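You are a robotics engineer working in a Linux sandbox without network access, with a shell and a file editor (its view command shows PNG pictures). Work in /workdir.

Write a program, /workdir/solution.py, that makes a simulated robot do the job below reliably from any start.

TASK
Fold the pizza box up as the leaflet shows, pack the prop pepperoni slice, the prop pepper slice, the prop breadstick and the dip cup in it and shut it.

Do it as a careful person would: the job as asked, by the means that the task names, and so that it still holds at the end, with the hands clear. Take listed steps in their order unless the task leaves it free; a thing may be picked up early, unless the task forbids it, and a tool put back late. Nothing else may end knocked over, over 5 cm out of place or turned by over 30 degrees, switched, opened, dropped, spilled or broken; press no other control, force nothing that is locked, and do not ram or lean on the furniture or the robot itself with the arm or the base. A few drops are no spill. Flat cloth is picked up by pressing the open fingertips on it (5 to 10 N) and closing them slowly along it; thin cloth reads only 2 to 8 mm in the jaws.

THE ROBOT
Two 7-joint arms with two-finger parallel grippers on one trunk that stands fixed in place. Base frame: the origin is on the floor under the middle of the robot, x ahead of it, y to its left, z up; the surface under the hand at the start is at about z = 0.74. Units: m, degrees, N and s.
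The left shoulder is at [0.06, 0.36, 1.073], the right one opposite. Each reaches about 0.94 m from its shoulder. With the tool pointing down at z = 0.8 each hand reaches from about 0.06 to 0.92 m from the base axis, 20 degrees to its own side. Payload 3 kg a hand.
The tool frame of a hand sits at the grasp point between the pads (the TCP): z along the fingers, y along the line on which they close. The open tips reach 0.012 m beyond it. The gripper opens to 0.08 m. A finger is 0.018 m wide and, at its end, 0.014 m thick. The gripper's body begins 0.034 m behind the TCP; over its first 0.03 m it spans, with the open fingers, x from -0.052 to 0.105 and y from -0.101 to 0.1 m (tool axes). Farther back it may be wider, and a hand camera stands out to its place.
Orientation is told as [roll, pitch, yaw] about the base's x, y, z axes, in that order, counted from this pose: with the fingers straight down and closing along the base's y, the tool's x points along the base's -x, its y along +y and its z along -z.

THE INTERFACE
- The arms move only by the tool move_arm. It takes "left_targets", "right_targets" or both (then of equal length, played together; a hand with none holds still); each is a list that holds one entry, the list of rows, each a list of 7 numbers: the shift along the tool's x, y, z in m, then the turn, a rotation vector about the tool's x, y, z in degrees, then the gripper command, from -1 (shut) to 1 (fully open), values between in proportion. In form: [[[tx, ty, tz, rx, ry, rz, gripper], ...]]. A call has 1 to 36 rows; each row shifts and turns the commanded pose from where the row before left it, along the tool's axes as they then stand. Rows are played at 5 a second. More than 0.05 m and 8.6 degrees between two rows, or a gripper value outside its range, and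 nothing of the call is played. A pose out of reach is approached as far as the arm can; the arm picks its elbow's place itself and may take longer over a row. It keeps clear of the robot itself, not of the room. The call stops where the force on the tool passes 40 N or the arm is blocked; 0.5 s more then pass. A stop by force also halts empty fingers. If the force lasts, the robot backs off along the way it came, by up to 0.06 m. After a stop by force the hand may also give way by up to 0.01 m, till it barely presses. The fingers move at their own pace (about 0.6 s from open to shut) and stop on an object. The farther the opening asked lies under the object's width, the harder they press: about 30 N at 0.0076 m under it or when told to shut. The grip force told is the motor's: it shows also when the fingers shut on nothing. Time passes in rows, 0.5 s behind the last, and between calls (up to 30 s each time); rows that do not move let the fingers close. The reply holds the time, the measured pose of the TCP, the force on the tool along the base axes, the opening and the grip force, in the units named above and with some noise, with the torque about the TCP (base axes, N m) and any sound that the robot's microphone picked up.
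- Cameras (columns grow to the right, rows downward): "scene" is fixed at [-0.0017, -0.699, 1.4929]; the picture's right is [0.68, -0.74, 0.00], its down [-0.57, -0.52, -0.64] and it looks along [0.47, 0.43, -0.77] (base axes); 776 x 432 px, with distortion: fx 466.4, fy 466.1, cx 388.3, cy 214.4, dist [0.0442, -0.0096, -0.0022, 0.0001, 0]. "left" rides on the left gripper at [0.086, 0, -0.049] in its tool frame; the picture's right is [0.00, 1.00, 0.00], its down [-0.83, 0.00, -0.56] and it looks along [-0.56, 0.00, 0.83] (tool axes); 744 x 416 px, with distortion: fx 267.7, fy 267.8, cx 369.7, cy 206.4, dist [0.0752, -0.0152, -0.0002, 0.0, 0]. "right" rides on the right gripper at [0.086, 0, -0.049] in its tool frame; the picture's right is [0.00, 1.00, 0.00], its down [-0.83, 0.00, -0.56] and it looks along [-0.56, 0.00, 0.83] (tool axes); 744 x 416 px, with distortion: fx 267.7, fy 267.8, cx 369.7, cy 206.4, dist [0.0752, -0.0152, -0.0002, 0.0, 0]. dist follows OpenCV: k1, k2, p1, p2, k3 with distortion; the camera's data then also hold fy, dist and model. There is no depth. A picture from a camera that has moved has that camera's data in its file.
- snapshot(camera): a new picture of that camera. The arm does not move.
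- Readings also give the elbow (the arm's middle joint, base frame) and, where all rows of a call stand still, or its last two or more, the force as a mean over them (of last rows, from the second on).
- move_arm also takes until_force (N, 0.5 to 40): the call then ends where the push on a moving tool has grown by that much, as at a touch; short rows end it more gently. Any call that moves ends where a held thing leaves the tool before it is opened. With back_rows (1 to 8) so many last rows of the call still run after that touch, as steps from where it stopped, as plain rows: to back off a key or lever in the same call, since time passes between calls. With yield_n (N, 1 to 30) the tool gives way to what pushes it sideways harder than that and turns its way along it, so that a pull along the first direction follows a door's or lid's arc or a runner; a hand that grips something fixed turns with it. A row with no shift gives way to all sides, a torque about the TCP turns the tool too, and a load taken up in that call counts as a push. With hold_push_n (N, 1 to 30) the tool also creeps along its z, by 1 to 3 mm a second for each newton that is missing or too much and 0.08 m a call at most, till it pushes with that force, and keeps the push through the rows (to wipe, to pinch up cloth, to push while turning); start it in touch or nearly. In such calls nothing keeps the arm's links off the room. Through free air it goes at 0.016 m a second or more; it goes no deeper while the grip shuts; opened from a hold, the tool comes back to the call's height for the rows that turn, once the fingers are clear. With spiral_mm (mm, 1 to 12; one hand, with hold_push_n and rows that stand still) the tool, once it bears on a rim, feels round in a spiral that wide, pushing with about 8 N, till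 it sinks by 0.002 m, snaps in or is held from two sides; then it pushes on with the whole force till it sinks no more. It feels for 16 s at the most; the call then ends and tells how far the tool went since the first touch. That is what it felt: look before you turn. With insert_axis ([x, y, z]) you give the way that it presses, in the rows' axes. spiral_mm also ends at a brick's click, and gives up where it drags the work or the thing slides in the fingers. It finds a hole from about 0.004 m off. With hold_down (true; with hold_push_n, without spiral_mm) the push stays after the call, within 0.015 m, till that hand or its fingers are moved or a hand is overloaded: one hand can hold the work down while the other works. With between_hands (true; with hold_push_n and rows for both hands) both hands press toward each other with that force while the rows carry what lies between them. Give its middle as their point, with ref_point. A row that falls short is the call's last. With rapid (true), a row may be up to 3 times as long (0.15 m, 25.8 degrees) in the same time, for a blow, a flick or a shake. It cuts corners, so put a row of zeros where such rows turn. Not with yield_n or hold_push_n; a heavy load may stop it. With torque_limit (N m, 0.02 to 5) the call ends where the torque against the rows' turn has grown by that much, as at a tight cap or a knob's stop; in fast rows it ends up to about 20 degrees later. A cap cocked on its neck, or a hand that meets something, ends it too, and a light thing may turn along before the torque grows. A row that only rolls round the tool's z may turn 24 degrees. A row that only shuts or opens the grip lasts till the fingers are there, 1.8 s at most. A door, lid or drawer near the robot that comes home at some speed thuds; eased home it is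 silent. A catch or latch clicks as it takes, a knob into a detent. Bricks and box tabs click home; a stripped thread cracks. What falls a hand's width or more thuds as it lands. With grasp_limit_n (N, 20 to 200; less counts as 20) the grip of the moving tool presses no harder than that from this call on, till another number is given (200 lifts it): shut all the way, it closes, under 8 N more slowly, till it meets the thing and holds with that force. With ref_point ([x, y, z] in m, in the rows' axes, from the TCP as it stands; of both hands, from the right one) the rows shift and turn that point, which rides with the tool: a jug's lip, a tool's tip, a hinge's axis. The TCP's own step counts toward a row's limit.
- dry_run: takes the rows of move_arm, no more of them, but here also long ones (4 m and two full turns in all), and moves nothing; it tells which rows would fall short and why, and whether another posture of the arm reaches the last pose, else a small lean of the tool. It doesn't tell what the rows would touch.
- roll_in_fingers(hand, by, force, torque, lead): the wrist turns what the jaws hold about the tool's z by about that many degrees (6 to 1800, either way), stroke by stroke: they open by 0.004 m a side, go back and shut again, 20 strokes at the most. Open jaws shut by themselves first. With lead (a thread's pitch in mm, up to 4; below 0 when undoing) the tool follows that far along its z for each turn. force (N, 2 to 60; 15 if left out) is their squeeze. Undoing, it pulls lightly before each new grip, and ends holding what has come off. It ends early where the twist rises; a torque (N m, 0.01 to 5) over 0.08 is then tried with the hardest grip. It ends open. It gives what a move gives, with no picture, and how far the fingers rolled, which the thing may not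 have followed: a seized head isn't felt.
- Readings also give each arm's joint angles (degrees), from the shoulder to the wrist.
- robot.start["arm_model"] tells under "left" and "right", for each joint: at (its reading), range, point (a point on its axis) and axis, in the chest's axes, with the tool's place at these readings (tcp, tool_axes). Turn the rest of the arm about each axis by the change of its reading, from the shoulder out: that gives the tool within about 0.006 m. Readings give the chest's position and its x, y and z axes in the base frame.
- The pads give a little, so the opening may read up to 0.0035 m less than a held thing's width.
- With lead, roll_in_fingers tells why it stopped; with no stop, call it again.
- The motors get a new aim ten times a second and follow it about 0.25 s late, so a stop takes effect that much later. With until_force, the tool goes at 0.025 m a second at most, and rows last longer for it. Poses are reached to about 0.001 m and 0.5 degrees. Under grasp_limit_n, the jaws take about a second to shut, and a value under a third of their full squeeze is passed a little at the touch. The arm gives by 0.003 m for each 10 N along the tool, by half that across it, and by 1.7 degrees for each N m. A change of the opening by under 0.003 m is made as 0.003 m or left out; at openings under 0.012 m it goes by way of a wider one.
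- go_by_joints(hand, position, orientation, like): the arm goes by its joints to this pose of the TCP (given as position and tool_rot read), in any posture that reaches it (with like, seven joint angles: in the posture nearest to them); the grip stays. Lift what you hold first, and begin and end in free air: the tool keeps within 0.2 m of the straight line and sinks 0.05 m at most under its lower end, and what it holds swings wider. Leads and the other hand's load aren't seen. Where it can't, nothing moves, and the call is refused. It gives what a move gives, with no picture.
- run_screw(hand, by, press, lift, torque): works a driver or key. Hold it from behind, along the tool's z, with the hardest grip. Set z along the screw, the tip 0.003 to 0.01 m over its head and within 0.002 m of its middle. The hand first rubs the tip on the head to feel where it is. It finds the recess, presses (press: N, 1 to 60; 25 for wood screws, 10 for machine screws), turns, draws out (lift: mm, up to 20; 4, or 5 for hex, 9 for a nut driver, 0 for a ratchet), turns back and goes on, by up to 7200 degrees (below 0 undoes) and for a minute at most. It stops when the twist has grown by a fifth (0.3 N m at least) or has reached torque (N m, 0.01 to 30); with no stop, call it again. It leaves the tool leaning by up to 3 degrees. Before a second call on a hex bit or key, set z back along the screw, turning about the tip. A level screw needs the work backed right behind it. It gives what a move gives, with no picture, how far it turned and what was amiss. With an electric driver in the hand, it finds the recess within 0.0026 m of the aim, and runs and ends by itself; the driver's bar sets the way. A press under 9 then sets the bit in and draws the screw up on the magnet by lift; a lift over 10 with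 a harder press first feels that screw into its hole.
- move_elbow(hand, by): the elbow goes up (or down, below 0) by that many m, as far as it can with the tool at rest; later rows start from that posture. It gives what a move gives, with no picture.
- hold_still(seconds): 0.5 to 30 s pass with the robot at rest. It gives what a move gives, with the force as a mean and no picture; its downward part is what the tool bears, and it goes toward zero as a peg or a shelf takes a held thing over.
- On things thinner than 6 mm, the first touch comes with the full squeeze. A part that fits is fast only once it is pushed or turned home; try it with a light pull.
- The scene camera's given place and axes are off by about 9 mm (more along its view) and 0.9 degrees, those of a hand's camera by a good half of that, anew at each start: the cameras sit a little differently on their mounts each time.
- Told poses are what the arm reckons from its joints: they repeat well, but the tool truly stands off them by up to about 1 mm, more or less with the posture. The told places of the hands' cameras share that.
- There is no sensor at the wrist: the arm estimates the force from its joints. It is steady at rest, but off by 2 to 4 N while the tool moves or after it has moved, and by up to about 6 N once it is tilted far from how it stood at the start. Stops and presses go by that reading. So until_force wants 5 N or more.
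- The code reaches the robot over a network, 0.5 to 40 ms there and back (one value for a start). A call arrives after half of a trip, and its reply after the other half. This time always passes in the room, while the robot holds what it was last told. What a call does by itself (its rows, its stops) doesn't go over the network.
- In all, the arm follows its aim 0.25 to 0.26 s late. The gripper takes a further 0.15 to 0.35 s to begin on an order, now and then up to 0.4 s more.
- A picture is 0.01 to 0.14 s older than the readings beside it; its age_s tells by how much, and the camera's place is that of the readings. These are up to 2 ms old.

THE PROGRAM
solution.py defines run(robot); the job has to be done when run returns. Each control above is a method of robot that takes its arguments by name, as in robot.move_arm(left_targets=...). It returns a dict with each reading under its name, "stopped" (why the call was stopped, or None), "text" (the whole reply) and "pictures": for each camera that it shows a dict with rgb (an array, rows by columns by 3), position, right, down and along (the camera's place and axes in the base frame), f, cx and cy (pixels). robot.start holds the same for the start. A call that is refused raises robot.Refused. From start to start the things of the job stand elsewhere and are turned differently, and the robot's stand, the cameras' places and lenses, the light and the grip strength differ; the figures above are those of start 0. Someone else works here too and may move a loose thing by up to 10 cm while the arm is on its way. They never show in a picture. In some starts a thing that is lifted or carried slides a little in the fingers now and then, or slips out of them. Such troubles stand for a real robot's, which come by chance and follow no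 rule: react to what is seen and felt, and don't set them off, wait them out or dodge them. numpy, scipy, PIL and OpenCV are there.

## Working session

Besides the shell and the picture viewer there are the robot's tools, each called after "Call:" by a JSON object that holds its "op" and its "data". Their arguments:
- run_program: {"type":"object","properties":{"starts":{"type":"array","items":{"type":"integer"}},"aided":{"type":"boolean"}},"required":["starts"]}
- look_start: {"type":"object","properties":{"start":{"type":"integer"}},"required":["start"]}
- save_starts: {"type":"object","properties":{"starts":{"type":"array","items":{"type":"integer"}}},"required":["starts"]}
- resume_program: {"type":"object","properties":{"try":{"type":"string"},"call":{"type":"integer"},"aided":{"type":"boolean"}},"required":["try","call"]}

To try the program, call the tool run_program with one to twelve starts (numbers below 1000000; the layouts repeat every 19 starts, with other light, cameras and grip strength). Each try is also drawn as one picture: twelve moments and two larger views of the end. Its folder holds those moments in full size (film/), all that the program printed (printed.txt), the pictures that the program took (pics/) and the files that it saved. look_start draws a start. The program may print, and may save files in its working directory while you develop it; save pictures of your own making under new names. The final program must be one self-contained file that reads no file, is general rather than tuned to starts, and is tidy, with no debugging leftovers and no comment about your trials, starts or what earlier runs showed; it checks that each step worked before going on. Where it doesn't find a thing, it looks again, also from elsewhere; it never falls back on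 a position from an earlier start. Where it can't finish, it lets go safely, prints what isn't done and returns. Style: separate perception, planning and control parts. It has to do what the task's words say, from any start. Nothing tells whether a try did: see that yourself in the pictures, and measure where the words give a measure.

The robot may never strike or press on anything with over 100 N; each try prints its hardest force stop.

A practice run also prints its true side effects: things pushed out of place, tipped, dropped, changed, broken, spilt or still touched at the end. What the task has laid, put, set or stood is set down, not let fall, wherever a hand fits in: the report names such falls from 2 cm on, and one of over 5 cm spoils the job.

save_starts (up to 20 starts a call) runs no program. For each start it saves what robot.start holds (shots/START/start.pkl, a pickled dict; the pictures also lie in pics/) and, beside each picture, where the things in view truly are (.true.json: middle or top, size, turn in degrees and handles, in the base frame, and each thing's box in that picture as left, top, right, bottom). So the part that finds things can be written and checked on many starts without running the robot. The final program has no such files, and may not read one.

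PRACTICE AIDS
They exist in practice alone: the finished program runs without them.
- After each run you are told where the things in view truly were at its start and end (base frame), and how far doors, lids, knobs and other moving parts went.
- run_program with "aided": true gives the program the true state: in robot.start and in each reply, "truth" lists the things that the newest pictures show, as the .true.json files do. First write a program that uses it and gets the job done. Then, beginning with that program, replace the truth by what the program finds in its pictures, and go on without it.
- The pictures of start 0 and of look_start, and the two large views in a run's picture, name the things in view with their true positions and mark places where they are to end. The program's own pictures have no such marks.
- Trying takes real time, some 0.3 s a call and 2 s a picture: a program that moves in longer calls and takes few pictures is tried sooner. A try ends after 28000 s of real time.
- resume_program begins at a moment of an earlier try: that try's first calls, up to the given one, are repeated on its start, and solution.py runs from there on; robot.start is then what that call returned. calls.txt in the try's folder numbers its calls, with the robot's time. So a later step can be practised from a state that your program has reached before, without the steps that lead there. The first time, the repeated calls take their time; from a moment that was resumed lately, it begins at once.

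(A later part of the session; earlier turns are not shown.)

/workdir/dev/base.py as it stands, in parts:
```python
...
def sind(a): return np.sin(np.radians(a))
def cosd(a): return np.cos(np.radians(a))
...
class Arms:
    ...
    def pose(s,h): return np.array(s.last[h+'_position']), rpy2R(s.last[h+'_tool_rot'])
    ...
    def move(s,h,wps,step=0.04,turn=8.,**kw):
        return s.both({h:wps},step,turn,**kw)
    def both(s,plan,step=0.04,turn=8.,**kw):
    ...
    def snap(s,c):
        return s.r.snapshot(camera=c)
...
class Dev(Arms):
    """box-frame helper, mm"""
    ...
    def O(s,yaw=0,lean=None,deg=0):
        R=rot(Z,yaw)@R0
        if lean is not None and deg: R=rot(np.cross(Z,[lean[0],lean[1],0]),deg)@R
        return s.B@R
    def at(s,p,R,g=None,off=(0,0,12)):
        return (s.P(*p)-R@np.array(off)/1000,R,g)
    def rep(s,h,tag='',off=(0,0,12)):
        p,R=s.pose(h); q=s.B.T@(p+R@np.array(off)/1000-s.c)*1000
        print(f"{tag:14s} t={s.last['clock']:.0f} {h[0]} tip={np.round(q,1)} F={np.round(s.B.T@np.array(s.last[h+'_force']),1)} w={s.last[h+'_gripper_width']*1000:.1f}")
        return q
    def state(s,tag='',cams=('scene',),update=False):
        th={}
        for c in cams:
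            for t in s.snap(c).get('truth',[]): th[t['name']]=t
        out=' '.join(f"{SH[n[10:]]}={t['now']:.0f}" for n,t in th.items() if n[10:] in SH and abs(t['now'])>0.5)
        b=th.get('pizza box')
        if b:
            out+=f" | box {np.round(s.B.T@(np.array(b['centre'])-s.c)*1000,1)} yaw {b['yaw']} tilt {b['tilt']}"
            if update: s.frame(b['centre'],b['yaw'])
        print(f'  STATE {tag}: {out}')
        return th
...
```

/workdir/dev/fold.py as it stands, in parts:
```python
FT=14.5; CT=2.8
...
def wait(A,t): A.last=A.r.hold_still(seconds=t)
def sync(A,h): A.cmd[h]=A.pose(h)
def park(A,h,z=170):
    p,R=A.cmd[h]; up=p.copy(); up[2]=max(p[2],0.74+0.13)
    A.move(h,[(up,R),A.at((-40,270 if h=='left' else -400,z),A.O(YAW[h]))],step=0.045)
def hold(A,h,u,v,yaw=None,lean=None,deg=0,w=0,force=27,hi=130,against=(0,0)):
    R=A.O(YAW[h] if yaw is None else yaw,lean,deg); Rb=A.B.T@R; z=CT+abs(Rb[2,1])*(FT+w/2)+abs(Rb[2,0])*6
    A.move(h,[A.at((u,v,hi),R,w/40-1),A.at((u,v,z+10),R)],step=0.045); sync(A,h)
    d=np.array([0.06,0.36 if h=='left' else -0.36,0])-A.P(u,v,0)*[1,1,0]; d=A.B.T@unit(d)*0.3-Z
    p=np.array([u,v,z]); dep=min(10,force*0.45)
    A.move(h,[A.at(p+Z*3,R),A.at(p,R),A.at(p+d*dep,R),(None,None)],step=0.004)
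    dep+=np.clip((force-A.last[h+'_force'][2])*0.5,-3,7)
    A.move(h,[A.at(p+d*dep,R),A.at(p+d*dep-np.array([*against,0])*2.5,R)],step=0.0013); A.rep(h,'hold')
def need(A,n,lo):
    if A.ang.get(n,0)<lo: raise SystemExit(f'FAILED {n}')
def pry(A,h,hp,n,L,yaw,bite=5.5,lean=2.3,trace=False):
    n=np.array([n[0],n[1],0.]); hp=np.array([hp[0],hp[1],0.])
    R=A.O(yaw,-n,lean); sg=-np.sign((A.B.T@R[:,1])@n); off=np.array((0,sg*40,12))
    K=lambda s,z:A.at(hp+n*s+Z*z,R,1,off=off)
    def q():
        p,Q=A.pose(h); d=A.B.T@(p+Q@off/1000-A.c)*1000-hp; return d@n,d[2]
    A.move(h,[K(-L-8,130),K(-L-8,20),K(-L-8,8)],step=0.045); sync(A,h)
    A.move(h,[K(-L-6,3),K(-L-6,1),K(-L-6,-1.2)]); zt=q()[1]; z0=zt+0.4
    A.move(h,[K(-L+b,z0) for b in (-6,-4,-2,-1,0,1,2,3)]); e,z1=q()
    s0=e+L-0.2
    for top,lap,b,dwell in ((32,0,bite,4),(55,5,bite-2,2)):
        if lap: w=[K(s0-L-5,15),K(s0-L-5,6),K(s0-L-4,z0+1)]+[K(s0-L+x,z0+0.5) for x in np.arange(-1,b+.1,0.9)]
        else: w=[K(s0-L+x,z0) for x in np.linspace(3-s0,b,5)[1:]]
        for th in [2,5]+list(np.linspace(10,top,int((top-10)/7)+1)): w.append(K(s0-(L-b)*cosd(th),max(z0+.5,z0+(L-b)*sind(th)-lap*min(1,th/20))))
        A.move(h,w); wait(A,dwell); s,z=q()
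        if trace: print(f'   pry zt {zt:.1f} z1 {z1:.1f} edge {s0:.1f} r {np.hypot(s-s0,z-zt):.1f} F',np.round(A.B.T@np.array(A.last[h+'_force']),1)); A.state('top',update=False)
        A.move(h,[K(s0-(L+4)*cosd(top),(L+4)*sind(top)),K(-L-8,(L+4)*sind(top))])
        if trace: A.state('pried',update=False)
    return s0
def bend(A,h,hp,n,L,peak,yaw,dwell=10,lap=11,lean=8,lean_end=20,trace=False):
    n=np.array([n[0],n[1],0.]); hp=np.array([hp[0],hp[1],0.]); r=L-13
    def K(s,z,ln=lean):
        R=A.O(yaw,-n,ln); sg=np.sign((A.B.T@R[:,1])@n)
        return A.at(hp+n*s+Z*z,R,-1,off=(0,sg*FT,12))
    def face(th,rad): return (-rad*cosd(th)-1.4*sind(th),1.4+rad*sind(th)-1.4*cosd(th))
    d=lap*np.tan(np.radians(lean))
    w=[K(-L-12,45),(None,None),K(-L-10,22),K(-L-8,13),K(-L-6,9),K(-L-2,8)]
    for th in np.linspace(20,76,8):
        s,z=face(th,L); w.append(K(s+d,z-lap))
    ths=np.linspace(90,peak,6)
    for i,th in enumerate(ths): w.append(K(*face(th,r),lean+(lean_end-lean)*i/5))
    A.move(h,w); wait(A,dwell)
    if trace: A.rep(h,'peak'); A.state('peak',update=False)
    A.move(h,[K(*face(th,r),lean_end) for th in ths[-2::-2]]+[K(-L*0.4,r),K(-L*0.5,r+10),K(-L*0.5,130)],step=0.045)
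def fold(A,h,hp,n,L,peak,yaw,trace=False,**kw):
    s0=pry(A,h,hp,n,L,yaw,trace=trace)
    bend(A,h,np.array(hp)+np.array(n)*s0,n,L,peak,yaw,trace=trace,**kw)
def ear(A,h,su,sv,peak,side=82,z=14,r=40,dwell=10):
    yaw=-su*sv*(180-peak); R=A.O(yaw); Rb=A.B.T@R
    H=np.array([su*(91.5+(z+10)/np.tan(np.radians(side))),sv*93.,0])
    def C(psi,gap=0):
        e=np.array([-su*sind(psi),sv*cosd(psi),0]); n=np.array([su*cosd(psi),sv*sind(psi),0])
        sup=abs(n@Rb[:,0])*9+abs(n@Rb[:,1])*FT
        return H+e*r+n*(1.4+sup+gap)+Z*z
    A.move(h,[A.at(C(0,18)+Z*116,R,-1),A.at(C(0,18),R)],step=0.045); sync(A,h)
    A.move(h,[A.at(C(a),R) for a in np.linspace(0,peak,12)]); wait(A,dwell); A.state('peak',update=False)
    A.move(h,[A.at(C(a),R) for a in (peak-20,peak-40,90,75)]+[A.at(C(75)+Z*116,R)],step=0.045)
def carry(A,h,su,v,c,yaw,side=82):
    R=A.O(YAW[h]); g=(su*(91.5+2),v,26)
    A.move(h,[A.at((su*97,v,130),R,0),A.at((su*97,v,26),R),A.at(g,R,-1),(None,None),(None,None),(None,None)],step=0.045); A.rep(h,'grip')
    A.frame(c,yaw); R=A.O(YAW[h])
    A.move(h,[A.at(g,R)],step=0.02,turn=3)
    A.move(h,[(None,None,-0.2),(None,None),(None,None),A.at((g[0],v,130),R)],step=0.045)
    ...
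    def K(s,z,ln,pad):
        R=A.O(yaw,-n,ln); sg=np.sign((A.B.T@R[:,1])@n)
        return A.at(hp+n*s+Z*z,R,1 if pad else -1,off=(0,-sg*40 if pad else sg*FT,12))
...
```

Call:
{"op": "resume_program", "data": {"try": "039_start4", "call": 29, "aided": true}}

```text
start 4: the program ran to its end; ended at 67 s after 49 calls; force stops 0; side effects: none; picture: runs/040_start4/film.png
truly, at the start (base frame, m): pizza box middle [0.577, -0.093, 0.741], turned 178.0 degrees; prop pepperoni slice middle [0.571, 0.389, 0.751], turned 32.0 degrees; pizza box inside top [0.577, -0.095, 0.743], turned 178.0 degrees; prop pepper slice middle [0.692, 0.187, 0.751], turned -151.0 degrees; prop breadstick middle [0.502, 0.203, 0.751], turned -101.0 degrees; dip cup middle [0.365, 0.243, 0.753], turned 131.0 degrees; pizza box right side middle [0.46, -0.09, 0.741], turned to 0.0 degrees (shut 90.0, open 0.0); pizza box right back ear middle [0.457, -0.211, 0.741], turned to 0.0 degrees (shut 90.0, open 0.0); pizza box back wall middle [0.574, -0.215, 0.741], turned to -0.0 degrees (shut 90.0, open 0.0); pizza box right front ear middle [0.463, 0.033, 0.741], turned to -0.0 degrees (shut 90.0, open 0.0); pizza box front wall middle [0.58, 0.029, 0.741], turned to -0.0 degrees (shut 90.0, open 0.0); pizza box right lid wing middle [0.463, -0.333, 0.741], turned to 0.0 degrees (shut 90.0, open 0.0); pizza box left side middle [0.694, -0.096, 0.741], turned to 0.0 degrees (shut 90.0, open 0.0); pizza box lid middle [0.57, -0.332, 0.741], turned to 0.0 degrees (shut 90.0, open 0.0); pizza box left back ear middle [0.691, -0.218, 0.741], turned to 0.0 degrees (shut 90.0, open 0.0); pizza box wall top middle [0.581, 0.058, 0.741], turned to -0.0 degrees (shut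 90.0, open 0.0)
truly, at the end (base frame, m): pizza box middle [0.498, -0.11, 0.742], turned 180.0 degrees; prop pepperoni slice middle [0.571, 0.389, 0.751], turned 32.0 degrees; pizza box inside top [0.498, -0.112, 0.743], turned 180.0 degrees; prop pepper slice middle [0.692, 0.187, 0.751], turned -151.0 degrees; prop breadstick middle [0.502, 0.203, 0.751], turned -101.0 degrees; dip cup middle [0.365, 0.243, 0.753], turned 131.0 degrees; pizza box lid flap middle [0.497, -0.462, 0.741], turned to -0.0 degrees (shut 90.0, open 0.0); pizza box inner wall middle [0.498, 0.07, 0.742], turned to 0.0 degrees (shut 90.0, open 0.0); pizza box wall top middle [0.498, 0.041, 0.742], turned to 0.0 degrees (shut 90.0, open 0.0); pizza box lid middle [0.498, -0.349, 0.741], turned to 0.0 degrees (shut 90.0, open 0.0); pizza box right lid wing middle [0.39, -0.353, 0.742], turned to 0.1 degrees (shut 90.0, open 0.0); pizza box front wall middle [0.498, 0.012, 0.742], turned to 0.0 degrees (shut 90.0, open 0.0); pizza box left front ear middle [0.615, 0.012, 0.742], turned to 0.0 degrees (shut 90.0, open 0.0); pizza box right front ear middle [0.402, 0.013, 0.767], turned to -1.0 degrees (shut 90.0, open 0.0); pizza box left lid wing middle [0.605, -0.353, 0.742], turned to 0.0 degrees (shut 90.0, open 0.0); pizza box right back ear middle [0.402, -0.232, 0.767], turned to -1.0 degrees (shut 90.0, open 0.0)
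truly, parts that move: pizza box right side turns from 90 (shut) to 0 (open) degrees: 0 at the start, 0 to 136.7 on the way, 81 at the end; pizza box right back ear turns from 90 (shut) to 0 (open) degrees: 0 at the start, -4.3 to 0 on the way, -1 at the end; pizza box back wall turns from 90 (shut) to 0 (open) degrees: -0 at the start, -0 to -0 on the way, -0 at the end; pizza box right front ear turns from 90 (shut) to 0 (open) degrees: -0 at the start, -4.3 to -0 on the way, -1 at the end; pizza box front wall turns from 90 (shut) to 0 (open) degrees: -0 at the start, -0 to -0 on the way, 0 at the end; pizza box right lid wing turns from 90 (shut) to 0 (open) degrees: 0 at the start, 0 to 0.2 on the way, 0.1 at the end; pizza box left side turns from 90 (shut) to 0 (open) degrees: 0 at the start, 0 to 0.1 on the way, 0.1 at the end; pizza box lid turns from 90 (shut) to 0 (open) degrees: 0 at the start, 0 to 0 on the way, 0 at the end
   [] 
left [5.8, 7.8, 14.8, 133.4, -3.4, 39.1, -68.4] [0.179, 0.327, 1.3751]
right [9.5, -6.6, -30.9, 150.8, -5.7, 34.9, -106.6] [0.1009, -0.396, 1.3951]
right -58,-20 (0, -1) 0:  25: 40: 55: 70:
right -55,-14 (0, -1) 12:  25: 40: 55: 70:
right -55,-14 (0, -1) 24:  25:4/87 40:4/53 55: 70:
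right -55,-30 (0, -1) 24:  25:4/63 40: 55: 70:
right -50,-14 (-1, -1) 20:  25:3/46 40:3/20 55:4/84 70:4/44
right -45,-20 (-1, 0) 12:  25: 40: 55: 70:
left -58,-20 (0, -1) 0:  25: 40: 55: 70:
left -55,-14 (0, -1) 12:  25: 40: 55: 70:
left -55,-14 (0, -1) 24:  25: 40: 55: 70:
left -55,-30 (0, -1) 24:  25: 40: 55: 70:
left -50,-14 (-1, -1) 20:  25: 40: 55: 70:
left -45,-20 (-1, 0) 12:  25: 40: 55: 70:
every row is in reach
['stopped', 'text', 'every row is in reach', 'truth', 'pictures']
```

```bash
cd /workdir
cat > dev/e2.py <<'E'
def run(robot):
    try: go(robot)
    except SystemExit as e: print(e)
def go(robot):
    A=Dev(robot); A.state(cams=('scene','left','right'))
    hold(A,'right',-58,-15,yaw=0,w=80,against=(-1,0))
    A.state('held')
    fold(A,'left',(91.5,20),(-1,0),51.2,143,-90,trace=True)
    park(A,'left'); park(A,'right'); A.state('far'); need(A,'left side',60)
    hold(A,'right',0,-240,w=60,force=15)
    for su in (1,-1):
        ear(A,'left',su,1,150); A.state('ear')
    park(A,'right'); hold(A,'left',0,178,w=60,force=15)
    for su in (1,-1):
        ear(A,'right',su,-1,150); A.state('ear')
    park(A,'right'); park(A,'left'); A.state('ears'); A.snap('left'); wait(A,0.5)
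E
python3 - <<'E'
s=open('/workdir/dev/base.py').read()
# truth through a dry run: lists every part
s=s.replace('''    for c in cams:
        for t in s.snap(c).get('truth',[]): th[t['name']]=t
    ang={n''','''    for t in s.r.dry_run(left_targets=[[[0.]*6+[float(s.grip['left'])]]]).get('truth',[]): th[t['name']]=t
    ang={n''')
open('/workdir/dev/base.py','w').write(s)
s=open('/workdir/dev/fold.py').read()
s=s.replace("((32,0,bite,4),(55,5,bite-2,2))","((32,0,bite,4),(50,5,bite-2,2))")
open('/workdir/dev/fold.py','w').write(s)
E
cat dev/base.py dev/fold.py dev/e2.py > solution.py
```

```text
(no output)
```

Call:
{"op": "resume_program", "data": {"try": "039_start4", "call": 29, "aided": true}}

```text
start 4: the program ran to its end; ended at 215 s after 61 calls; force stops 2, the hardest at 40 N; side effects: none; picture: runs/041_start4/film.png
truly, at the start (base frame, m): pizza box middle [0.577, -0.093, 0.741], turned 178.0 degrees; prop pepperoni slice middle [0.571, 0.389, 0.751], turned 32.0 degrees; pizza box inside top [0.577, -0.095, 0.743], turned 178.0 degrees; prop pepper slice middle [0.692, 0.187, 0.751], turned -151.0 degrees; prop breadstick middle [0.502, 0.203, 0.751], turned -101.0 degrees; dip cup middle [0.365, 0.243, 0.753], turned 131.0 degrees; pizza box right side middle [0.46, -0.09, 0.741], turned to 0.0 degrees (shut 90.0, open 0.0); pizza box right back ear middle [0.457, -0.211, 0.741], turned to 0.0 degrees (shut 90.0, open 0.0); pizza box back wall middle [0.574, -0.215, 0.741], turned to -0.0 degrees (shut 90.0, open 0.0); pizza box right front ear middle [0.463, 0.033, 0.741], turned to -0.0 degrees (shut 90.0, open 0.0); pizza box front wall middle [0.58, 0.029, 0.741], turned to -0.0 degrees (shut 90.0, open 0.0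); pizza box right lid wing middle [0.463, -0.333, 0.741], turned to 0.0 degrees (shut 90.0, open 0.0); pizza box left side middle [0.694, -0.096, 0.741], turned to 0.0 degrees (shut 90.0, open 0.0); pizza box lid middle [0.57, -0.332, 0.741], turned to 0.0 degrees (shut 90.0, open 0.0); pizza box left back ear middle [0.691, -0.218, 0.741], turned to 0.0 degrees (shut 90.0, open 0.0); pizza box wall top middle [0.581, 0.058, 0.741], turned to -0.0 degrees (shut 90.0, open 0.0)
truly, at the end (base frame, m): pizza box middle [0.516, -0.12, 0.742], turned 180.0 degrees; prop pepperoni slice middle [0.571, 0.389, 0.751], turned 32.0 degrees; pizza box inside top [0.516, -0.121, 0.743], turned 180.0 degrees; prop pepper slice middle [0.692, 0.187, 0.751], turned -151.0 degrees; prop breadstick middle [0.502, 0.203, 0.751], turned -101.0 degrees; dip cup middle [0.365, 0.243, 0.753], turned 131.0 degrees; pizza box lid flap middle [0.515, -0.471, 0.742], turned to 0.2 degrees (shut 90.0, open 0.0); pizza box inner wall middle [0.516, 0.06, 0.742], turned to 0.1 degrees (shut 90.0, open 0.0); pizza box wall top middle [0.516, 0.032, 0.742], turned to -0.1 degrees (shut 90.0, open 0.0); pizza box right front ear middle [0.42, 0.003, 0.767], turned to 0.5 degrees (shut 90.0, open 0.0); pizza box front wall middle [0.516, 0.003, 0.742], turned to 0.0 degrees (shut 90.0, open 0.0); pizza box lid middle [0.515, -0.359, 0.741], turned to 0.0 degrees (shut 90.0, open 0.0); pizza box right lid wing middle [0.408, -0.362, 0.742], turned to 0.3 degrees (shut 90.0, open 0.0); pizza box left front ear middle [0.607, 0.002, 0.768], turned to 10.3 degrees (shut 90.0, open 0.0); pizza box left lid wing middle [0.622, -0.363, 0.742], turned to 0.2 degrees (shut 90.0, open 0.0); pizza box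 right side middle [0.42, -0.119, 0.767], turned to 79.8 degrees (shut 90.0, open 0.0)
truly, parts that move: pizza box right side turns from 90 (shut) to 0 (open) degrees: 0 at the start, 0 to 81 on the way, 79.8 at the end; pizza box right back ear turns from 90 (shut) to 0 (open) degrees: 0 at the start, -1 to 1.4 on the way, 1.4 at the end; pizza box back wall turns from 90 (shut) to 0 (open) degrees: -0 at the start, -0.3 to 0.2 on the way, -0 at the end; pizza box right front ear turns from 90 (shut) to 0 (open) degrees: -0 at the start, -1 to 1.4 on the way, 0.5 at the end; pizza box front wall turns from 90 (shut) to 0 (open) degrees: -0 at the start, -0.7 to -0 on the way, 0 at the end; pizza box right lid wing turns from 90 (shut) to 0 (open) degrees: 0 at the start, 0 to 0.3 on the way, 0.3 at the end; pizza box left side turns from 90 (shut) to 0 (open) degrees: 0 at the start, 0 to 135.5 on the way, 79.9 at the end; pizza box lid turns from 90 (shut) to 0 (open) degrees: 0 at the start, -0.1 to 0.3 on the way, 0 at the end
   [] 
hold           t=72 r tip=[-57.7 -15.    2.8] F=[-6.4 -0.8 28.5] w=79.5
   [held] NearS=81 | moved -0.2 -0.1 -0.1
   pry zt 1.7 z1 3.3 edge 0.8 r 46.4 F [-1.7  1.7  0.7]
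   [top] FarS=6 NearS=81 | moved 0.0 0.6 0.3
   [pried] FarS=6 NearS=81 | moved 0.1 0.6 0.3
   pry zt 1.7 z1 3.3 edge 0.8 r 49.0 F [ 6.7 -0.1  1.6]
   [top] FarS=48 NearS=81 | moved -0.2 1.0 0.5
   [pried] FarS=23 NearS=81 | moved -0.0 1.0 0.5
peak           t=110 l tip=[77.  19.4 25.3] F=[2.  0.8 5.2] w=0.0
   [peak] FarBE=-2 FarFE=-2 FarS=136 NearS=81 | moved 0.1 0.9 0.5
   [far] NearS=81 | moved -0.0 0.6 0.4
hold           t=123 r tip=[  -0.3 -240.4    2.7] F=[-2.4 -1.6 15.8] w=59.5
   !! ['left'] stopped in row 9 (right hand): the force on the tool passed its limit at 40 N (the readings are from after the stop); the commanded pose is now the measured one
   [peak] FarFE=11 FarS=82 | moved -39.6 -21.5 8.3
   [ear] FarFE=11 FarS=80 | moved -49.1 -29.6 10.2
   [peak] NearS=81 | moved 53.2 -29.4 -10.3
   [ear] NearS=81 | moved 53.8 -29.4 -10.4
hold           t=170 l tip=[  0.5 177.4   3.4] F=[-2.9 -0.7 16.1] w=60.0
   !! ['right'] stopped in row 7 (left hand): the force on the tool passed its limit at 40 N (the readings are from after the stop); the commanded pose is now the measured one
   [peak] FarBE=8 FarFE=10 FarS=85 | moved -29.8 10.4 -7.1
   [ear] FarBE=8 FarFE=10 FarS=80 NearS=80 | moved -48.2 25.4 -10.8
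   [peak] FarFE=10 FarS=80 NearS=81 | moved 52.2 24.6 10.5
   [ear] FarFE=10 FarS=80 NearS=81 | moved 53.3 23.9 10.4
   [ears] FarFE=10 NearS=80 | moved 0.1 0.0 0.1
```

```bash
cd /workdir
python3 - <<'E'
s=open('/workdir/dev/fold.py').read()
s=s.replace("z0=zt+0.4","z0=zt-0.2").replace("max(z0+.5,z0+(L-b)*sind(th)","max(z0+.8,zt+(L-b)*sind(th)").replace("K(s0-L-4,z0+1)]+[K(s0-L+x,z0+0.5)","K(s0-L-4,z0+1.2)]+[K(s0-L+x,z0+0.8)")
s=s.replace("s0=pry(A,h,hp,n,L,yaw,trace=trace)","s0=pry(A,h,hp,n,L,yaw,bite=bite,trace=trace)").replace("def fold(A,h,hp,n,L,peak,yaw,trace=False,**kw)","def fold(A,h,hp,n,L,peak,yaw,trace=False,bite=5.5,**kw)")
i=s.index('def ear('); j=s.index('def carry(')
s=s[:i]+'''def ear(A,h,su,sv,peak,side=81,z=12,r=46,dwell=10):
    R=A.O(0 if su<0 else 180); Rb=A.B.T@R
    def C(psi,gap=0):
        H=np.array([su*(91.5+2.5),sv*93.2,0])
        e=np.array([-su*sind(psi),sv*cosd(psi),0]); n=np.array([su*cosd(psi),sv*sind(psi),0])
        corner=np.array([su*9*np.clip(cosd(psi)*4,-1,1),sv*FT*min(1,sind(psi)*4),0])
        return H+e*r+n*(1.4+gap)+corner+Z*z
    A.move(h,[A.at(C(0,18)+Z*116,R,-1),A.at(C(0,18)+Z*15,R),A.at(C(0,18),R)],step=0.045); sync(A,h)
    for a0,a1 in ((0,50),(50,100),(100,peak)):
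        A.move(h,[A.at(C(a),R) for a in np.linspace(a0,a1,7)]); A.state(f'{a1}',update=False)
    wait(A,dwell); A.rep(h,'peak'); A.state('peak',update=False)
    A.move(h,[A.at(C(a),R) for a in (peak-20,peak-40,90,75)]+[A.at(C(75)+Z*116,R)],step=0.045)
def lift(A,h,z=130):
    p,R=A.cmd[h]; q=p.copy(); q[2]=max(p[2],0.74+z/1000); m=A.pose(h)[0]+Z*0.004
    A.move(h,[(m,R),(q,R)],step=0.045)
'''+s[j:]
open('/workdir/dev/fold.py','w').write(s)
E
cat > dev/e2.py <<'E'
def run(robot):
    try: go(robot)
    except SystemExit as e: print(e)
def go(robot):
    A=Dev(robot); A.state()
    hold(A,'right',-58,-15,yaw=0,w=80,against=(-1,0))
    fold(A,'left',(91.5,20),(-1,0),51.2,143,-90,bite=7,trace=True)
    lift(A,'right'); A.state('far'); need(A,'left side',60)
    for su,sv in ((1,1),(-1,-1),(-1,1),(1,-1)):
        h,o=('left','right') if sv>0 else ('right','left')
        yo=180 if su<0 else 0
        A.both({h:[A.at((su*100,sv*170,150),A.O(180-yo))],o:[A.at((-su*60,-sv*120,150),A.O(yo))]},step=0.045)
        hold(A,o,-su*45,-sv*25,yaw=yo,w=80,force=23)
        ear(A,h,su,sv,150); lift(A,o); A.state('ear')
    park(A,'right'); park(A,'left'); A.state('ears'); A.snap('left'); wait(A,0.5)
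E
cat dev/base.py dev/fold.py dev/e2.py > solution.py
```

```text
(no output)
```

Call:
{"op": "resume_program", "data": {"try": "039_start4", "call": 29, "aided": true}}

```text
start 4: the program ran to its end; ended at 240 s after 92 calls; force stops 2, the hardest at 50 N; side effects: none; picture: runs/042_start4/film.png
truly, at the start (base frame, m): pizza box middle [0.577, -0.093, 0.741], turned 178.0 degrees; prop pepperoni slice middle [0.571, 0.389, 0.751], turned 32.0 degrees; pizza box inside top [0.577, -0.095, 0.743], turned 178.0 degrees; prop pepper slice middle [0.692, 0.187, 0.751], turned -151.0 degrees; prop breadstick middle [0.502, 0.203, 0.751], turned -101.0 degrees; dip cup middle [0.365, 0.243, 0.753], turned 131.0 degrees; pizza box right side middle [0.46, -0.09, 0.741], turned to 0.0 degrees (shut 90.0, open 0.0); pizza box right back ear middle [0.457, -0.211, 0.741], turned to 0.0 degrees (shut 90.0, open 0.0); pizza box back wall middle [0.574, -0.215, 0.741], turned to -0.0 degrees (shut 90.0, open 0.0); pizza box right front ear middle [0.463, 0.033, 0.741], turned to -0.0 degrees (shut 90.0, open 0.0); pizza box front wall middle [0.58, 0.029, 0.741], turned to -0.0 degrees (shut 90.0, open 0.0); pizza box right lid wing middle [0.463, -0.333, 0.741], turned to 0.0 degrees (shut 90.0, open 0.0); pizza box left side middle [0.694, -0.096, 0.741], turned to 0.0 degrees (shut 90.0, open 0.0); pizza box lid middle [0.57, -0.332, 0.741], turned to 0.0 degrees (shut 90.0, open 0.0); pizza box left back ear middle [0.691, -0.218, 0.741], turned to 0.0 degrees (shut 90.0, open 0.0); pizza box wall top middle [0.581, 0.058, 0.741], turned to -0.0 degrees (shut 90.0, open 0.0)
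truly, at the end (base frame, m): pizza box middle [0.542, -0.146, 0.741], turned 163.0 degrees; prop pepperoni slice middle [0.571, 0.389, 0.751], turned 32.0 degrees; pizza box inside top [0.541, -0.148, 0.743], turned 163.0 degrees; prop pepper slice middle [0.692, 0.187, 0.751], turned -151.0 degrees; prop breadstick middle [0.502, 0.203, 0.751], turned -101.0 degrees; dip cup middle [0.365, 0.243, 0.753], turned 131.0 degrees; pizza box lid flap middle [0.442, -0.483, 0.742], turned to 0.0 degrees (shut 90.0, open 0.0); pizza box inner wall middle [0.593, 0.026, 0.742], turned to -0.0 degrees (shut 90.0, open 0.0); pizza box wall top middle [0.585, -0.001, 0.742], turned to 0.7 degrees (shut 90.0, open 0.0); pizza box right front ear middle [0.468, 0.004, 0.755], turned to -1.1 degrees (shut 90.0, open 0.0); pizza box front wall middle [0.577, -0.029, 0.742], turned to 0.0 degrees (shut 90.0, open 0.0); pizza box lid middle [0.474, -0.375, 0.741], turned to 0.0 degrees (shut 90.0, open 0.0); pizza box right lid wing middle [0.37, -0.348, 0.742], turned to 0.5 degrees (shut 90.0, open 0.0); pizza box left front ear middle [0.636, -0.076, 0.774], turned to 88.4 degrees (shut 90.0, open 0.0); pizza box left lid wing middle [0.575, -0.409, 0.742], turned to 0.0 degrees (shut 90.0, open 0.0); pizza box right side middle [0.434, -0.114, 0.756], turned to 33.8 degrees (shut 90.0, open 0.0)
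truly, parts that move: pizza box right side turns from 90 (shut) to 0 (open) degrees: 0 at the start, 0 to 88.4 on the way, 33.8 at the end; pizza box right back ear turns from 90 (shut) to 0 (open) degrees: 0 at the start, -1 to 157.7 on the way, 91.9 at the end; pizza box back wall turns from 90 (shut) to 0 (open) degrees: -0 at the start, -0.2 to 0.2 on the way, -0 at the end; pizza box right front ear turns from 90 (shut) to 0 (open) degrees: -0 at the start, -2.6 to -0 on the way, -1.1 at the end; pizza box front wall turns from 90 (shut) to 0 (open) degrees: -0 at the start, -0.5 to 0.7 on the way, 0 at the end; pizza box right lid wing turns from 90 (shut) to 0 (open) degrees: 0 at the start, 0 to 0.5 on the way, 0.5 at the end; pizza box left side turns from 90 (shut) to 0 (open) degrees: 0 at the start, 0 to 135.3 on the way, 74.7 at the end; pizza box lid turns from 90 (shut) to 0 (open) degrees: 0 at the start, -0.2 to 0 on the way, 0 at the end
 1.   0.6] w=0.0
   [peak] FarFE=150 FarS=75 NearS=81 | moved -0.4 -0.1 0.2
   [ear] FarFE=89 FarS=68 NearS=81 | moved -0.4 -0.2 0.2
hold           t=150 l tip=[44.8 24.3  4.1] F=[ 0.6  0.8 22.9] w=79.5
   [50] FarFE=90 FarS=84 NearBE=49 NearS=88 | moved 12.0 1.3 -2.3
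   [100] FarFE=90 FarS=84 NearBE=113 NearS=86 | moved 12.1 1.3 -2.3
   [150] FarFE=90 FarS=84 NearBE=158 NearS=74 | moved 12.1 1.3 -2.2
peak           t=168 r tip=[-60.2 -68.5  12.1] F=[ 0.8 -1.6 -0.2] w=0.0
   [peak] FarFE=90 FarS=84 NearBE=158 NearS=74 | moved 12.0 1.3 -2.3
   [ear] FarFE=89 FarS=80 NearBE=92 NearS=70 | moved 12.0 1.2 -2.3
hold           t=183 r tip=[ 45.4 -25.1   2.6] F=[-0.2 -2.8 23.4] w=79.8
   !! ['left'] left hand out of reach, approached as far as the arm can: row 1 (row 1: the arm would meet the other arm; short by 0.007 m and 0.0 degrees)
   !! ['left'] stopped in row 4 (left hand): the force on the tool passed its limit at 50 N (the readings are from after the stop); the commanded pose is now the measured one
   [50] FarFE=89 FarS=80 NearBE=92 NearFE=-3 NearS=64 | moved 3.9 -5.2 -0.1
   [100] FarFE=88 FarS=80 NearBE=92 NearS=15 | moved 39.3 -42.5 -14.2
   !! ['left'] left hand out of reach, approached as far as the arm can: row 3 (row 3: the arm would meet the other arm; short by 0.005 m and 0.0 degrees)
   [150] FarFE=88 FarS=80 NearBE=92 NearS=15 | moved 41.0 -47.3 -13.5
peak           t=200 l tip=[-41.6  92.6  12.1] F=[-1.   0.6  1. ] w=0.0
   [peak] FarFE=88 FarS=80 NearBE=92 NearS=16 | moved 41.0 -47.4 -13.5
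   !! ['left'] left hand out of reach, approached as far as the arm can: row 6 (row 6: the arm would meet the other arm; short by 0.012 m and 0.0 degrees)
   [ear] FarFE=88 FarS=80 NearBE=92 NearS=34 | moved 37.2 -34.8 -15.1
   !! ['left'] stopped in row 6 (left hand): the force on the tool passed its limit at 40 N (the readings are from after the stop); the commanded pose is now the measured one
hold           t=211 l tip=[-44.6  24.9   3.6] F=[-0.5 -0.3 22.1] w=80.0
   [50] FarBE=61 FarFE=88 NearBE=92 NearS=34 | moved -2.5 -3.0 0.3
   [100] FarBE=116 FarFE=88 FarS=83 NearBE=92 NearS=34 | moved -2.5 -3.1 0.3
   [150] FarBE=154 FarFE=88 FarS=75 NearBE=92 NearS=34 | moved -2.5 -3.0 0.3
peak           t=229 r tip=[ 60.5 -68.8  12.3] F=[-0.6 -0.3  0.3] w=0.0
   [peak] FarBE=154 FarFE=88 FarS=75 NearBE=92 NearS=34 | moved -2.5 -3.0 0.3
   [ear] FarBE=91 FarFE=88 FarS=75 NearBE=92 NearS=34 | moved -2.8 -2.7 0.3
   [ears] FarFE=88 NearS=34 | moved -0.2 0.0 -0.1
```

```bash
cd /workdir; head -24 runs/042_start4/printed.txt; ls runs/042_start4/film; cat runs/042_start4/calls.txt | sed -n '30,75p' | tr '\n' ';'
```

```text
   [] 
hold           t=72 r tip=[-57.7 -15.    2.8] F=[-6.4 -0.8 28.5] w=79.5
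   pry zt 1.6 z1 2.5 edge 0.9 r 50.7 F [10.3  0.8  0.3]
   [top] FarS=30 NearS=81 | moved -0.7 0.6 0.4
   [pried] FarS=12 NearS=81 | moved -0.7 0.6 0.4
   pry zt 1.6 z1 2.5 edge 0.9 r 44.2 F [ 4.7 -1.5 -2.3]
   [top] FarS=52 NearS=81 | moved -0.5 0.8 0.5
   [pried] FarS=25 NearS=81 | moved -0.4 0.7 0.6
peak           t=110 l tip=[77.8 20.  24.5] F=[2.2 0.5 5.6] w=0.0
   [peak] FarBE=-2 FarFE=-2 FarS=135 NearS=81 | moved -0.3 0.7 0.4
   [far] FarS=80 NearS=81 | moved -0.3 0.5 0.3
hold           t=121 r tip=[-45.1 -25.3   2.7] F=[-1.3 -1.  22. ] w=79.5
   [50] FarFE=46 FarS=93 NearS=81 | moved -0.6 0.0 0.2
   [100] FarFE=111 FarS=84 NearS=81 | moved -0.7 0.0 0.2
   [150] FarFE=150 FarS=75 NearS=81 | moved -0.6 -0.1 0.2
peak           t=139 l tip=[60.3 68.8 11.5] F=[-0.6  1.   0.6] w=0.0
   [peak] FarFE=150 FarS=75 NearS=81 | moved -0.4 -0.1 0.2
   [ear] FarFE=89 FarS=68 NearS=81 | moved -0.4 -0.2 0.2
hold           t=150 l tip=[44.8 24.3  4.1] F=[ 0.6  0.8 22.9] w=79.5
   [50] FarFE=90 FarS=84 NearBE=49 NearS=88 | moved 12.0 1.3 -2.3
   [100] FarFE=90 FarS=84 NearBE=113 NearS=86 | moved 12.1 1.3 -2.3
   [150] FarFE=90 FarS=84 NearBE=158 NearS=74 | moved 12.1 1.3 -2.2
peak           t=168 r tip=[-60.2 -68.5  12.1] F=[ 0.8 -1.6 -0.2] w=0.0
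   [peak] FarFE=90 FarS=84 NearBE=158 NearS=74 | moved 12.0 1.3 -2.3
00_62s.png
01_75s.png
02_81s.png
03_93s.png
04_110s.png
05_123s.png
06_139s.png
07_155s.png
08_178s.png
09_200s.png
10_211s.png
11_240s.png
30 65.0 s dry_run;31 68.5 s move_arm;32 70.5 s move_arm;33 71.6 s move_arm;34 75.1 s move_arm;35 76.3 s move_arm;36 78.4 s move_arm;37 81.0 s move_arm;38 85.5 s hold_still;39 85.5 s dry_run;40 86.5 s move_arm;41 86.5 s dry_run;42 90.6 s move_arm;43 93.2 s hold_still;44 93.2 s dry_run;45 94.9 s move_arm;46 94.9 s dry_run;47 99.7 s move_arm;48 110.2 s hold_still;49 110.3 s dry_run;50 112.4 s move_arm;51 113.7 s move_arm;52 113.8 s dry_run;53 116.7 s move_arm;54 118.5 s move_arm;55 120.4 s move_arm;56 121.3 s move_arm;57 122.9 s move_arm;58 124.8 s move_arm;59 124.8 s dry_run;60 126.8 s move_arm;61 126.8 s dry_run;62 128.8 s move_arm;63 128.8 s dry_run;64 139.3 s hold_still;65 139.4 s dry_run;66 141.4 s move_arm;67 142.9 s move_arm;68 143.0 s dry_run;69 145.1 s move_arm;70 146.8 s move_arm;71 148.7 s move_arm;72 149.7 s move_arm;73 151.2 s move_arm;74 153.2 s move_arm;75 153.2 s dry_run;
```

```bash
cd /workdir; cat > dev/e2.py <<'E'
def run(robot):
    A=Dev(robot); A.state()
    A.move('left',[A.at((110,70,150),A.O(-90),-1)])
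    hold(A,'right',-58,-40,yaw=0,w=80,force=22)
    R=A.O(-170); h='left'; ang=lambda:A.state(quiet=True)['left side']
    A.move(h,[A.at((70,40,130),R,-1),A.at((70,40,35),R)])
    def push(us,back):
        for u,t in us:
            A.move(h,[A.at((u,40,35),R)],step=0.006); a=ang()
            if t: wait(A,t)
            A.move(h,[A.at((back,40,35),R)],step=0.006); b=ang(); wait(A,4); print(f'to {a:.1f} for {t}s -> {b:.1f} {ang():.1f}')
    push([(88,0),(88,10),(92,0),(92,10),(96,0),(96,10)],70)
    A.move(h,[A.at((70,40,70),R),A.at((135,40,70),R),A.at((135,40,35),R)])
    push([(112,0),(112,10),(106,0),(106,10),(100,0),(100,10),(94,0),(94,10)],135)
E
cat dev/base.py dev/fold.py dev/e2.py > solution.py
```

```text
(no output)
```

Call:
{"op": "resume_program", "data": {"try": "042_start4", "call": 51, "aided": true}}

```text
start 4: the program ran to its end; ended at 306 s after 98 calls; force stops 0; side effects: pizza is still touched; picture: runs/043_start4/film.png
truly, at the start (base frame, m): pizza box middle [0.577, -0.093, 0.741], turned 178.0 degrees; prop pepperoni slice middle [0.571, 0.389, 0.751], turned 32.0 degrees; pizza box inside top [0.577, -0.095, 0.743], turned 178.0 degrees; prop pepper slice middle [0.692, 0.187, 0.751], turned -151.0 degrees; prop breadstick middle [0.502, 0.203, 0.751], turned -101.0 degrees; dip cup middle [0.365, 0.243, 0.753], turned 131.0 degrees; pizza box right side middle [0.46, -0.09, 0.741], turned to 0.0 degrees (shut 90.0, open 0.0); pizza box right back ear middle [0.457, -0.211, 0.741], turned to 0.0 degrees (shut 90.0, open 0.0); pizza box back wall middle [0.574, -0.215, 0.741], turned to -0.0 degrees (shut 90.0, open 0.0); pizza box right front ear middle [0.463, 0.033, 0.741], turned to -0.0 degrees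 (shut 90.0, open 0.0); pizza box front wall middle [0.58, 0.029, 0.741], turned to -0.0 degrees (shut 90.0, open 0.0); pizza box right lid wing middle [0.463, -0.333, 0.741], turned to 0.0 degrees (shut 90.0, open 0.0); pizza box left side middle [0.694, -0.096, 0.741], turned to 0.0 degrees (shut 90.0, open 0.0); pizza box lid middle [0.57, -0.332, 0.741], turned to 0.0 degrees (shut 90.0, open 0.0); pizza box left back ear middle [0.691, -0.218, 0.741], turned to 0.0 degrees (shut 90.0, open 0.0); pizza box wall top middle [0.581, 0.058, 0.741], turned to -0.0 degrees (shut 90.0, open 0.0)
truly, at the end (base frame, m): pizza box middle [0.498, -0.109, 0.741], turned -180.0 degrees; prop pepperoni slice middle [0.571, 0.389, 0.751], turned 32.0 degrees; prop pepper slice middle [0.692, 0.187, 0.751], turned -151.0 degrees; prop breadstick middle [0.502, 0.203, 0.751], turned -101.0 degrees; dip cup middle [0.365, 0.243, 0.753], turned 131.0 degrees; pizza box right side middle [0.402, -0.11, 0.767], turned to 80.7 degrees (shut 90.0, open 0.0); pizza box left side middle [0.594, -0.109, 0.767], turned to 80.1 degrees (shut 90.0, open 0.0); pizza box left front ear middle [0.594, 0.014, 0.767], turned to -1.1 degrees (shut 90.0, open 0.0); pizza box right back ear middle [0.403, -0.232, 0.766], turned to -0.8 degrees (shut 90.0, open 0.0); pizza box back wall middle [0.499, -0.232, 0.741], turned to 0.2 degrees (shut 90.0, open 0.0); pizza box front wall middle [0.497, 0.013, 0.742], turned to -0.0 degrees (shut 90.0, open 0.0); pizza box right front ear middle [0.401, 0.012, 0.767], turned to -0.8 degrees (shut 90.0, open 0.0); pizza box left back ear middle [0.595, -0.23, 0.766], turned to -1.1 degrees (shut 90.0, open 0.0); pizza box wall top middle [0.497, 0.042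, 0.742], turned to -0.0 degrees (shut 90.0, open 0.0); pizza box inner wall middle [0.497, 0.07, 0.742], turned to -0.0 degrees (shut 90.0, open 0.0); pizza box lid middle [0.5, -0.349, 0.742], turned to -0.1 degrees (shut 90.0, open 0.0)
truly, parts that move: pizza box right side turns from 90 (shut) to 0 (open) degrees: 0 at the start, 0 to 81 on the way, 80.7 at the end; pizza box right back ear turns from 90 (shut) to 0 (open) degrees: 0 at the start, -1 to 0 on the way, -0.8 at the end; pizza box back wall turns from 90 (shut) to 0 (open) degrees: -0 at the start, -0 to 0.2 on the way, 0.2 at the end; pizza box right front ear turns from 90 (shut) to 0 (open) degrees: -0 at the start, -1 to -0 on the way, -0.8 at the end; pizza box front wall turns from 90 (shut) to 0 (open) degrees: -0 at the start, -0 to -0 on the way, -0 at the end; pizza box right lid wing turns from 90 (shut) to 0 (open) degrees: 0 at the start, 0 to 0.1 on the way, 0.1 at the end; pizza box left side turns from 90 (shut) to 0 (open) degrees: 0 at the start, 0 to 135.3 on the way, 80.1 at the end; pizza box lid turns from 90 (shut) to 0 (open) degrees: 0 at the start, -0.2 to 0 on the way, -0.1 at the end
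   [] FarS=80 NearS=81
hold           t=119 r tip=[-58.2 -39.3   2.6] F=[-0.5 -0.4 22.5] w=79.4
to 74.3 for 0s -> 74.3 74.3
to 73.9 for 10s -> 73.9 73.9
to 68.8 for 0s -> 68.8 68.8
to 68.3 for 10s -> 68.3 68.3
to 62.5 for 0s -> 64.2 64.2
to 63.2 for 10s -> 64.2 64.2
to 81.9 for 0s -> 80.1 80.1
to 82.0 for 10s -> 80.1 80.1
to 88.4 for 0s -> 80.1 80.1
to 88.3 for 10s -> 80.1 80.1
to 96.0 for 0s -> 80.1 80.1
to 96.9 for 10s -> 80.1 80.1
to 107.6 for 0s -> 80.1 80.1
to 107.3 for 10s -> 80.1 80.1
```

```bash
cd /workdir
python3 - <<'E'
s=open('/workdir/dev/fold.py').read()
i=s.index('def ear('); j=s.index('def lift(')
s=s[:i]+'''def ear(A,h,su,sv,peak,z=11,r=46,dwell=10,trace=False):
    def C(psi,gap=0,dz=0):
        H=np.array([su*(91.5+1.5),sv*93.2,0])
        e=np.array([-su*sind(psi),sv*cosd(psi),0]); n=np.array([su*cosd(psi),sv*sind(psi),0])
        corner=np.array([su*9*np.clip(cosd(psi)*4,-1,1),sv*FT*min(1,sind(psi)*4),0])
        return A.at(H+e*r+n*(1.4+gap)+corner+Z*(z+dz),A.O(0,n,np.interp(psi,[0,60,90,120],[12,14,14,6])),-1)
    A.move(h,[C(0,18,110),C(0,18,15),C(0,18)],step=0.045); sync(A,h)
    for a0,a1 in ((0,50),(50,100),(100,peak)):
        A.move(h,[C(a) for a in np.linspace(a0,a1,7)])
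        if trace: A.state(f'{a1}',update=False)
    wait(A,dwell)
    if trace: A.rep(h,'peak'); A.state('peak',update=False)
    A.move(h,[C(a) for a in np.linspace(peak,80,8)[1:]]+[C(80,6),C(80,6),C(80,6,110)],step=0.045)
'''+s[j:]
s=s.replace("lean=8,lean_end=20","lean=8,lean_end=12")
open('/workdir/dev/fold.py','w').write(s)
E
cat > dev/e1.py <<'E'
def run(robot):
    try: go(robot)
    except SystemExit as e: print(e)
def go(robot):
    A=Dev(robot); A.state()
    park(A,'right')
    hold(A,'left',60,14,yaw=-180,lean=(0,1),deg=24,w=16,against=(1,0))
    fold(A,'right',(-91.5,-25),(1,0),51.2,155,90)
    A.state('peak'); lift(A,'left'); park(A,'left'); A.state('near'); need(A,'right side',60)
    carry(A,'right',-1,-20,(0.5,-0.11),180); park(A,'right'); A.state('carried')
    hold(A,'right',-58,-15,yaw=0,w=80,against=(-1,0))
    fold(A,'left',(91.5,20),(-1,0),51.2,155,-90,bite=7)
    lift(A,'right'); A.state('far'); need(A,'left side',60)
    for sv in (1,-1):
        h,o=('left','right') if sv>0 else ('right','left')
        A.both({h:[A.at((100,sv*150,150),A.O(0))],o:[A.at((0,-sv*152,150),A.O(0))]},step=0.045)
        hold(A,o,0,-sv*152,yaw=0,w=70,force=25)
        for su in (1,-1):
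            ear(A,h,su,sv,150,trace=su>0); A.state('ear')
        lift(A,o)
    A.state('ears'); A.snap('left'); A.snap('scene'); wait(A,0.5)
E
cat dev/base.py dev/fold.py dev/e1.py > solution.py
```

```text
(no output)
```

Call:
{"op": "run_program", "data": {"starts": [4], "aided": true}}

```text
start 4: the program ran to its end; ended at 221 s after 93 calls; force stops 0; side effects: none; picture: runs/044_start4/film.png
truly, at the start (base frame, m): pizza box middle [0.577, -0.093, 0.741], turned 178.0 degrees; prop pepperoni slice middle [0.571, 0.389, 0.751], turned 32.0 degrees; pizza box inside top [0.577, -0.095, 0.743], turned 178.0 degrees; prop pepper slice middle [0.692, 0.187, 0.751], turned -151.0 degrees; prop breadstick middle [0.502, 0.203, 0.751], turned -101.0 degrees; dip cup middle [0.365, 0.243, 0.753], turned 131.0 degrees; pizza box right side middle [0.46, -0.09, 0.741], turned to 0.0 degrees (shut 90.0, open 0.0); pizza box right back ear middle [0.457, -0.211, 0.741], turned to 0.0 degrees (shut 90.0, open 0.0); pizza box back wall middle [0.574, -0.215, 0.741], turned to -0.0 degrees (shut 90.0, open 0.0); pizza box right front ear middle [0.463, 0.033, 0.741], turned to -0.0 degrees (shut 90.0, open 0.0); pizza box front wall middle [0.58, 0.029, 0.741], turned to -0.0 degrees (shut 90.0, open 0.0); pizza box right lid wing middle [0.463, -0.333, 0.741], turned to 0.0 degrees (shut 90.0, open 0.0); pizza box left side middle [0.694, -0.096, 0.741], turned to 0.0 degrees (shut 90.0, open 0.0); pizza box lid middle [0.57, -0.332, 0.741], turned to 0.0 degrees (shut 90.0, open 0.0); pizza box left back ear middle [0.691, -0.218, 0.741], turned to 0.0 degrees (shut 90.0, open 0.0); pizza box wall top middle [0.581, 0.058, 0.741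], turned to -0.0 degrees (shut 90.0, open 0.0)
truly, at the end (base frame, m): pizza box middle [0.498, -0.11, 0.742], turned -180.0 degrees; prop pepperoni slice middle [0.571, 0.389, 0.751], turned 32.0 degrees; pizza box inside top [0.498, -0.111, 0.743], turned -180.0 degrees; prop pepper slice middle [0.692, 0.187, 0.751], turned -151.0 degrees; prop breadstick middle [0.502, 0.203, 0.751], turned -101.0 degrees; dip cup middle [0.365, 0.243, 0.753], turned 131.0 degrees; pizza box right back ear middle [0.432, -0.204, 0.771], turned to 88.0 degrees (shut 90.0, open 0.0); pizza box wall top middle [0.497, 0.042, 0.742], turned to 0.0 degrees (shut 90.0, open 0.0); pizza box inner wall middle [0.497, 0.07, 0.742], turned to -0.0 degrees (shut 90.0, open 0.0); pizza box front wall middle [0.497, 0.013, 0.741], turned to 0.0 degrees (shut 90.0, open 0.0); pizza box right front ear middle [0.431, -0.016, 0.771], turned to 87.8 degrees (shut 90.0, open 0.0); pizza box left front ear middle [0.564, -0.015, 0.771], turned to 88.3 degrees (shut 90.0, open 0.0); pizza box back wall middle [0.499, -0.232, 0.742], turned to -0.1 degrees (shut 90.0, open 0.0); pizza box left back ear middle [0.566, -0.202, 0.771], turned to 89.7 degrees (shut 90.0, open 0.0); pizza box right side middle [0.403, -0.11, 0.767], turned to 81.9 degrees (shut 90.0, open 0.0); pizza box lid middle [0.5, -0.349, 0.741], turned to 0.0 degrees (shut 90.0, open 0.0)
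truly, parts that move: pizza box right side turns from 90 (shut) to 0 (open) degrees: 0 at the start, 0 to 145.3 on the way, 81.9 at the end; pizza box right back ear turns from 90 (shut) to 0 (open) degrees: 0 at the start, -25.2 to 148.6 on the way, 88 at the end; pizza box back wall turns from 90 (shut) to 0 (open) degrees: -0 at the start, -0.9 to 0.5 on the way, -0.1 at the end; pizza box right front ear turns from 90 (shut) to 0 (open) degrees: -0 at the start, -25.3 to 147.9 on the way, 87.8 at the end; pizza box front wall turns from 90 (shut) to 0 (open) degrees: -0 at the start, -0 to 0.5 on the way, 0 at the end; pizza box right lid wing turns from 90 (shut) to 0 (open) degrees: 0 at the start, 0 to 0.1 on the way, 0.1 at the end; pizza box left side turns from 90 (shut) to 0 (open) degrees: 0 at the start, 0 to 143.8 on the way, 81.2 at the end; pizza box lid turns from 90 (shut) to 0 (open) degrees: 0 at the start, -0.2 to 0.2 on the way, 0 at the end
   [] 
hold           t=13 l tip=[60.2 14.7 10.6] F=[ 5.9 -3.2 23.6] w=14.2
   [peak] NearBE=-11 NearFE=-11 NearS=86 | moved 1.4 0.3 0.9
   [near] NearBE=-11 NearFE=-11 NearS=86 | moved -1.2 0.4 -0.0
grip           t=60 r tip=[-92.6 -19.7  25.3] F=[-0.3  0.7  0. ] w=2.6
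   [carried] NearBE=-11 NearFE=-11 | moved -2.0 -0.4 -0.0
hold           t=74 r tip=[-58.4 -15.2   2.6] F=[-7.3 -0.6 30.5] w=79.8
   [far] FarBE=-8 FarFE=-8 FarS=85 NearBE=-11 NearFE=-11 NearS=86 | moved 0.3 1.0 0.5
hold           t=124 r tip=[  -0.6 -152.6    2.6] F=[-3.6 -1.  25.4] w=69.8
   [50] FarBE=-8 FarFE=46 NearBE=-11 | moved -0.0 0.0 -0.0
   [100] FarBE=-8 FarFE=104 FarS=91 NearBE=-11 NearFE=-11 | moved 0.0 -0.0 -0.0
   [150] FarBE=-8 FarFE=149 FarS=81 NearBE=-11 | moved 0.1 -0.0 0.0
peak           t=143 l tip=[59.4 68.2 11.5] F=[-1.1 -0.4  0.6] w=0.0
   [peak] FarBE=-8 FarFE=149 FarS=81 NearBE=-11 | moved 0.4 -0.0 0.0
   [ear] FarBE=-8 FarFE=88 NearBE=-11 | moved 0.4 0.0 0.1
   [ear] FarBE=-8 NearBE=-11 NearFE=88 | moved 0.0 0.0 0.0
hold           t=174 l tip=[ -0.6 151.7   3.7] F=[-1.4  1.9 24.6] w=70.1
   [50] FarBE=46 FarFE=88 FarS=90 NearFE=88 | moved -0.4 -0.2 -0.1
   [100] FarBE=105 FarFE=88 FarS=91 NearBE=-11 NearFE=88 | moved -0.5 -0.2 -0.2
   [150] FarBE=151 FarFE=88 FarS=83 NearBE=-11 NearFE=88 NearS=82 | moved -0.4 -0.3 -0.1
peak           t=192 r tip=[ 59.9 -68.4  10.9] F=[-0.6 -0.8 -0.2] w=0.0
   [peak] FarBE=151 FarFE=88 FarS=83 NearBE=-11 NearFE=88 NearS=82 | moved -0.4 -0.3 -0.1
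   [ear] FarBE=90 FarFE=88 FarS=81 NearFE=88 NearS=82 | moved -0.3 -0.3 -0.1
   [ear] FarBE=90 FarFE=88 FarS=81 NearBE=88 NearFE=88 NearS=82 | moved -0.0 -0.0 -0.0
   [ears] FarBE=90 FarFE=88 NearBE=88 NearFE=88 NearS=82 | moved -0.2 0.1 0.0
```

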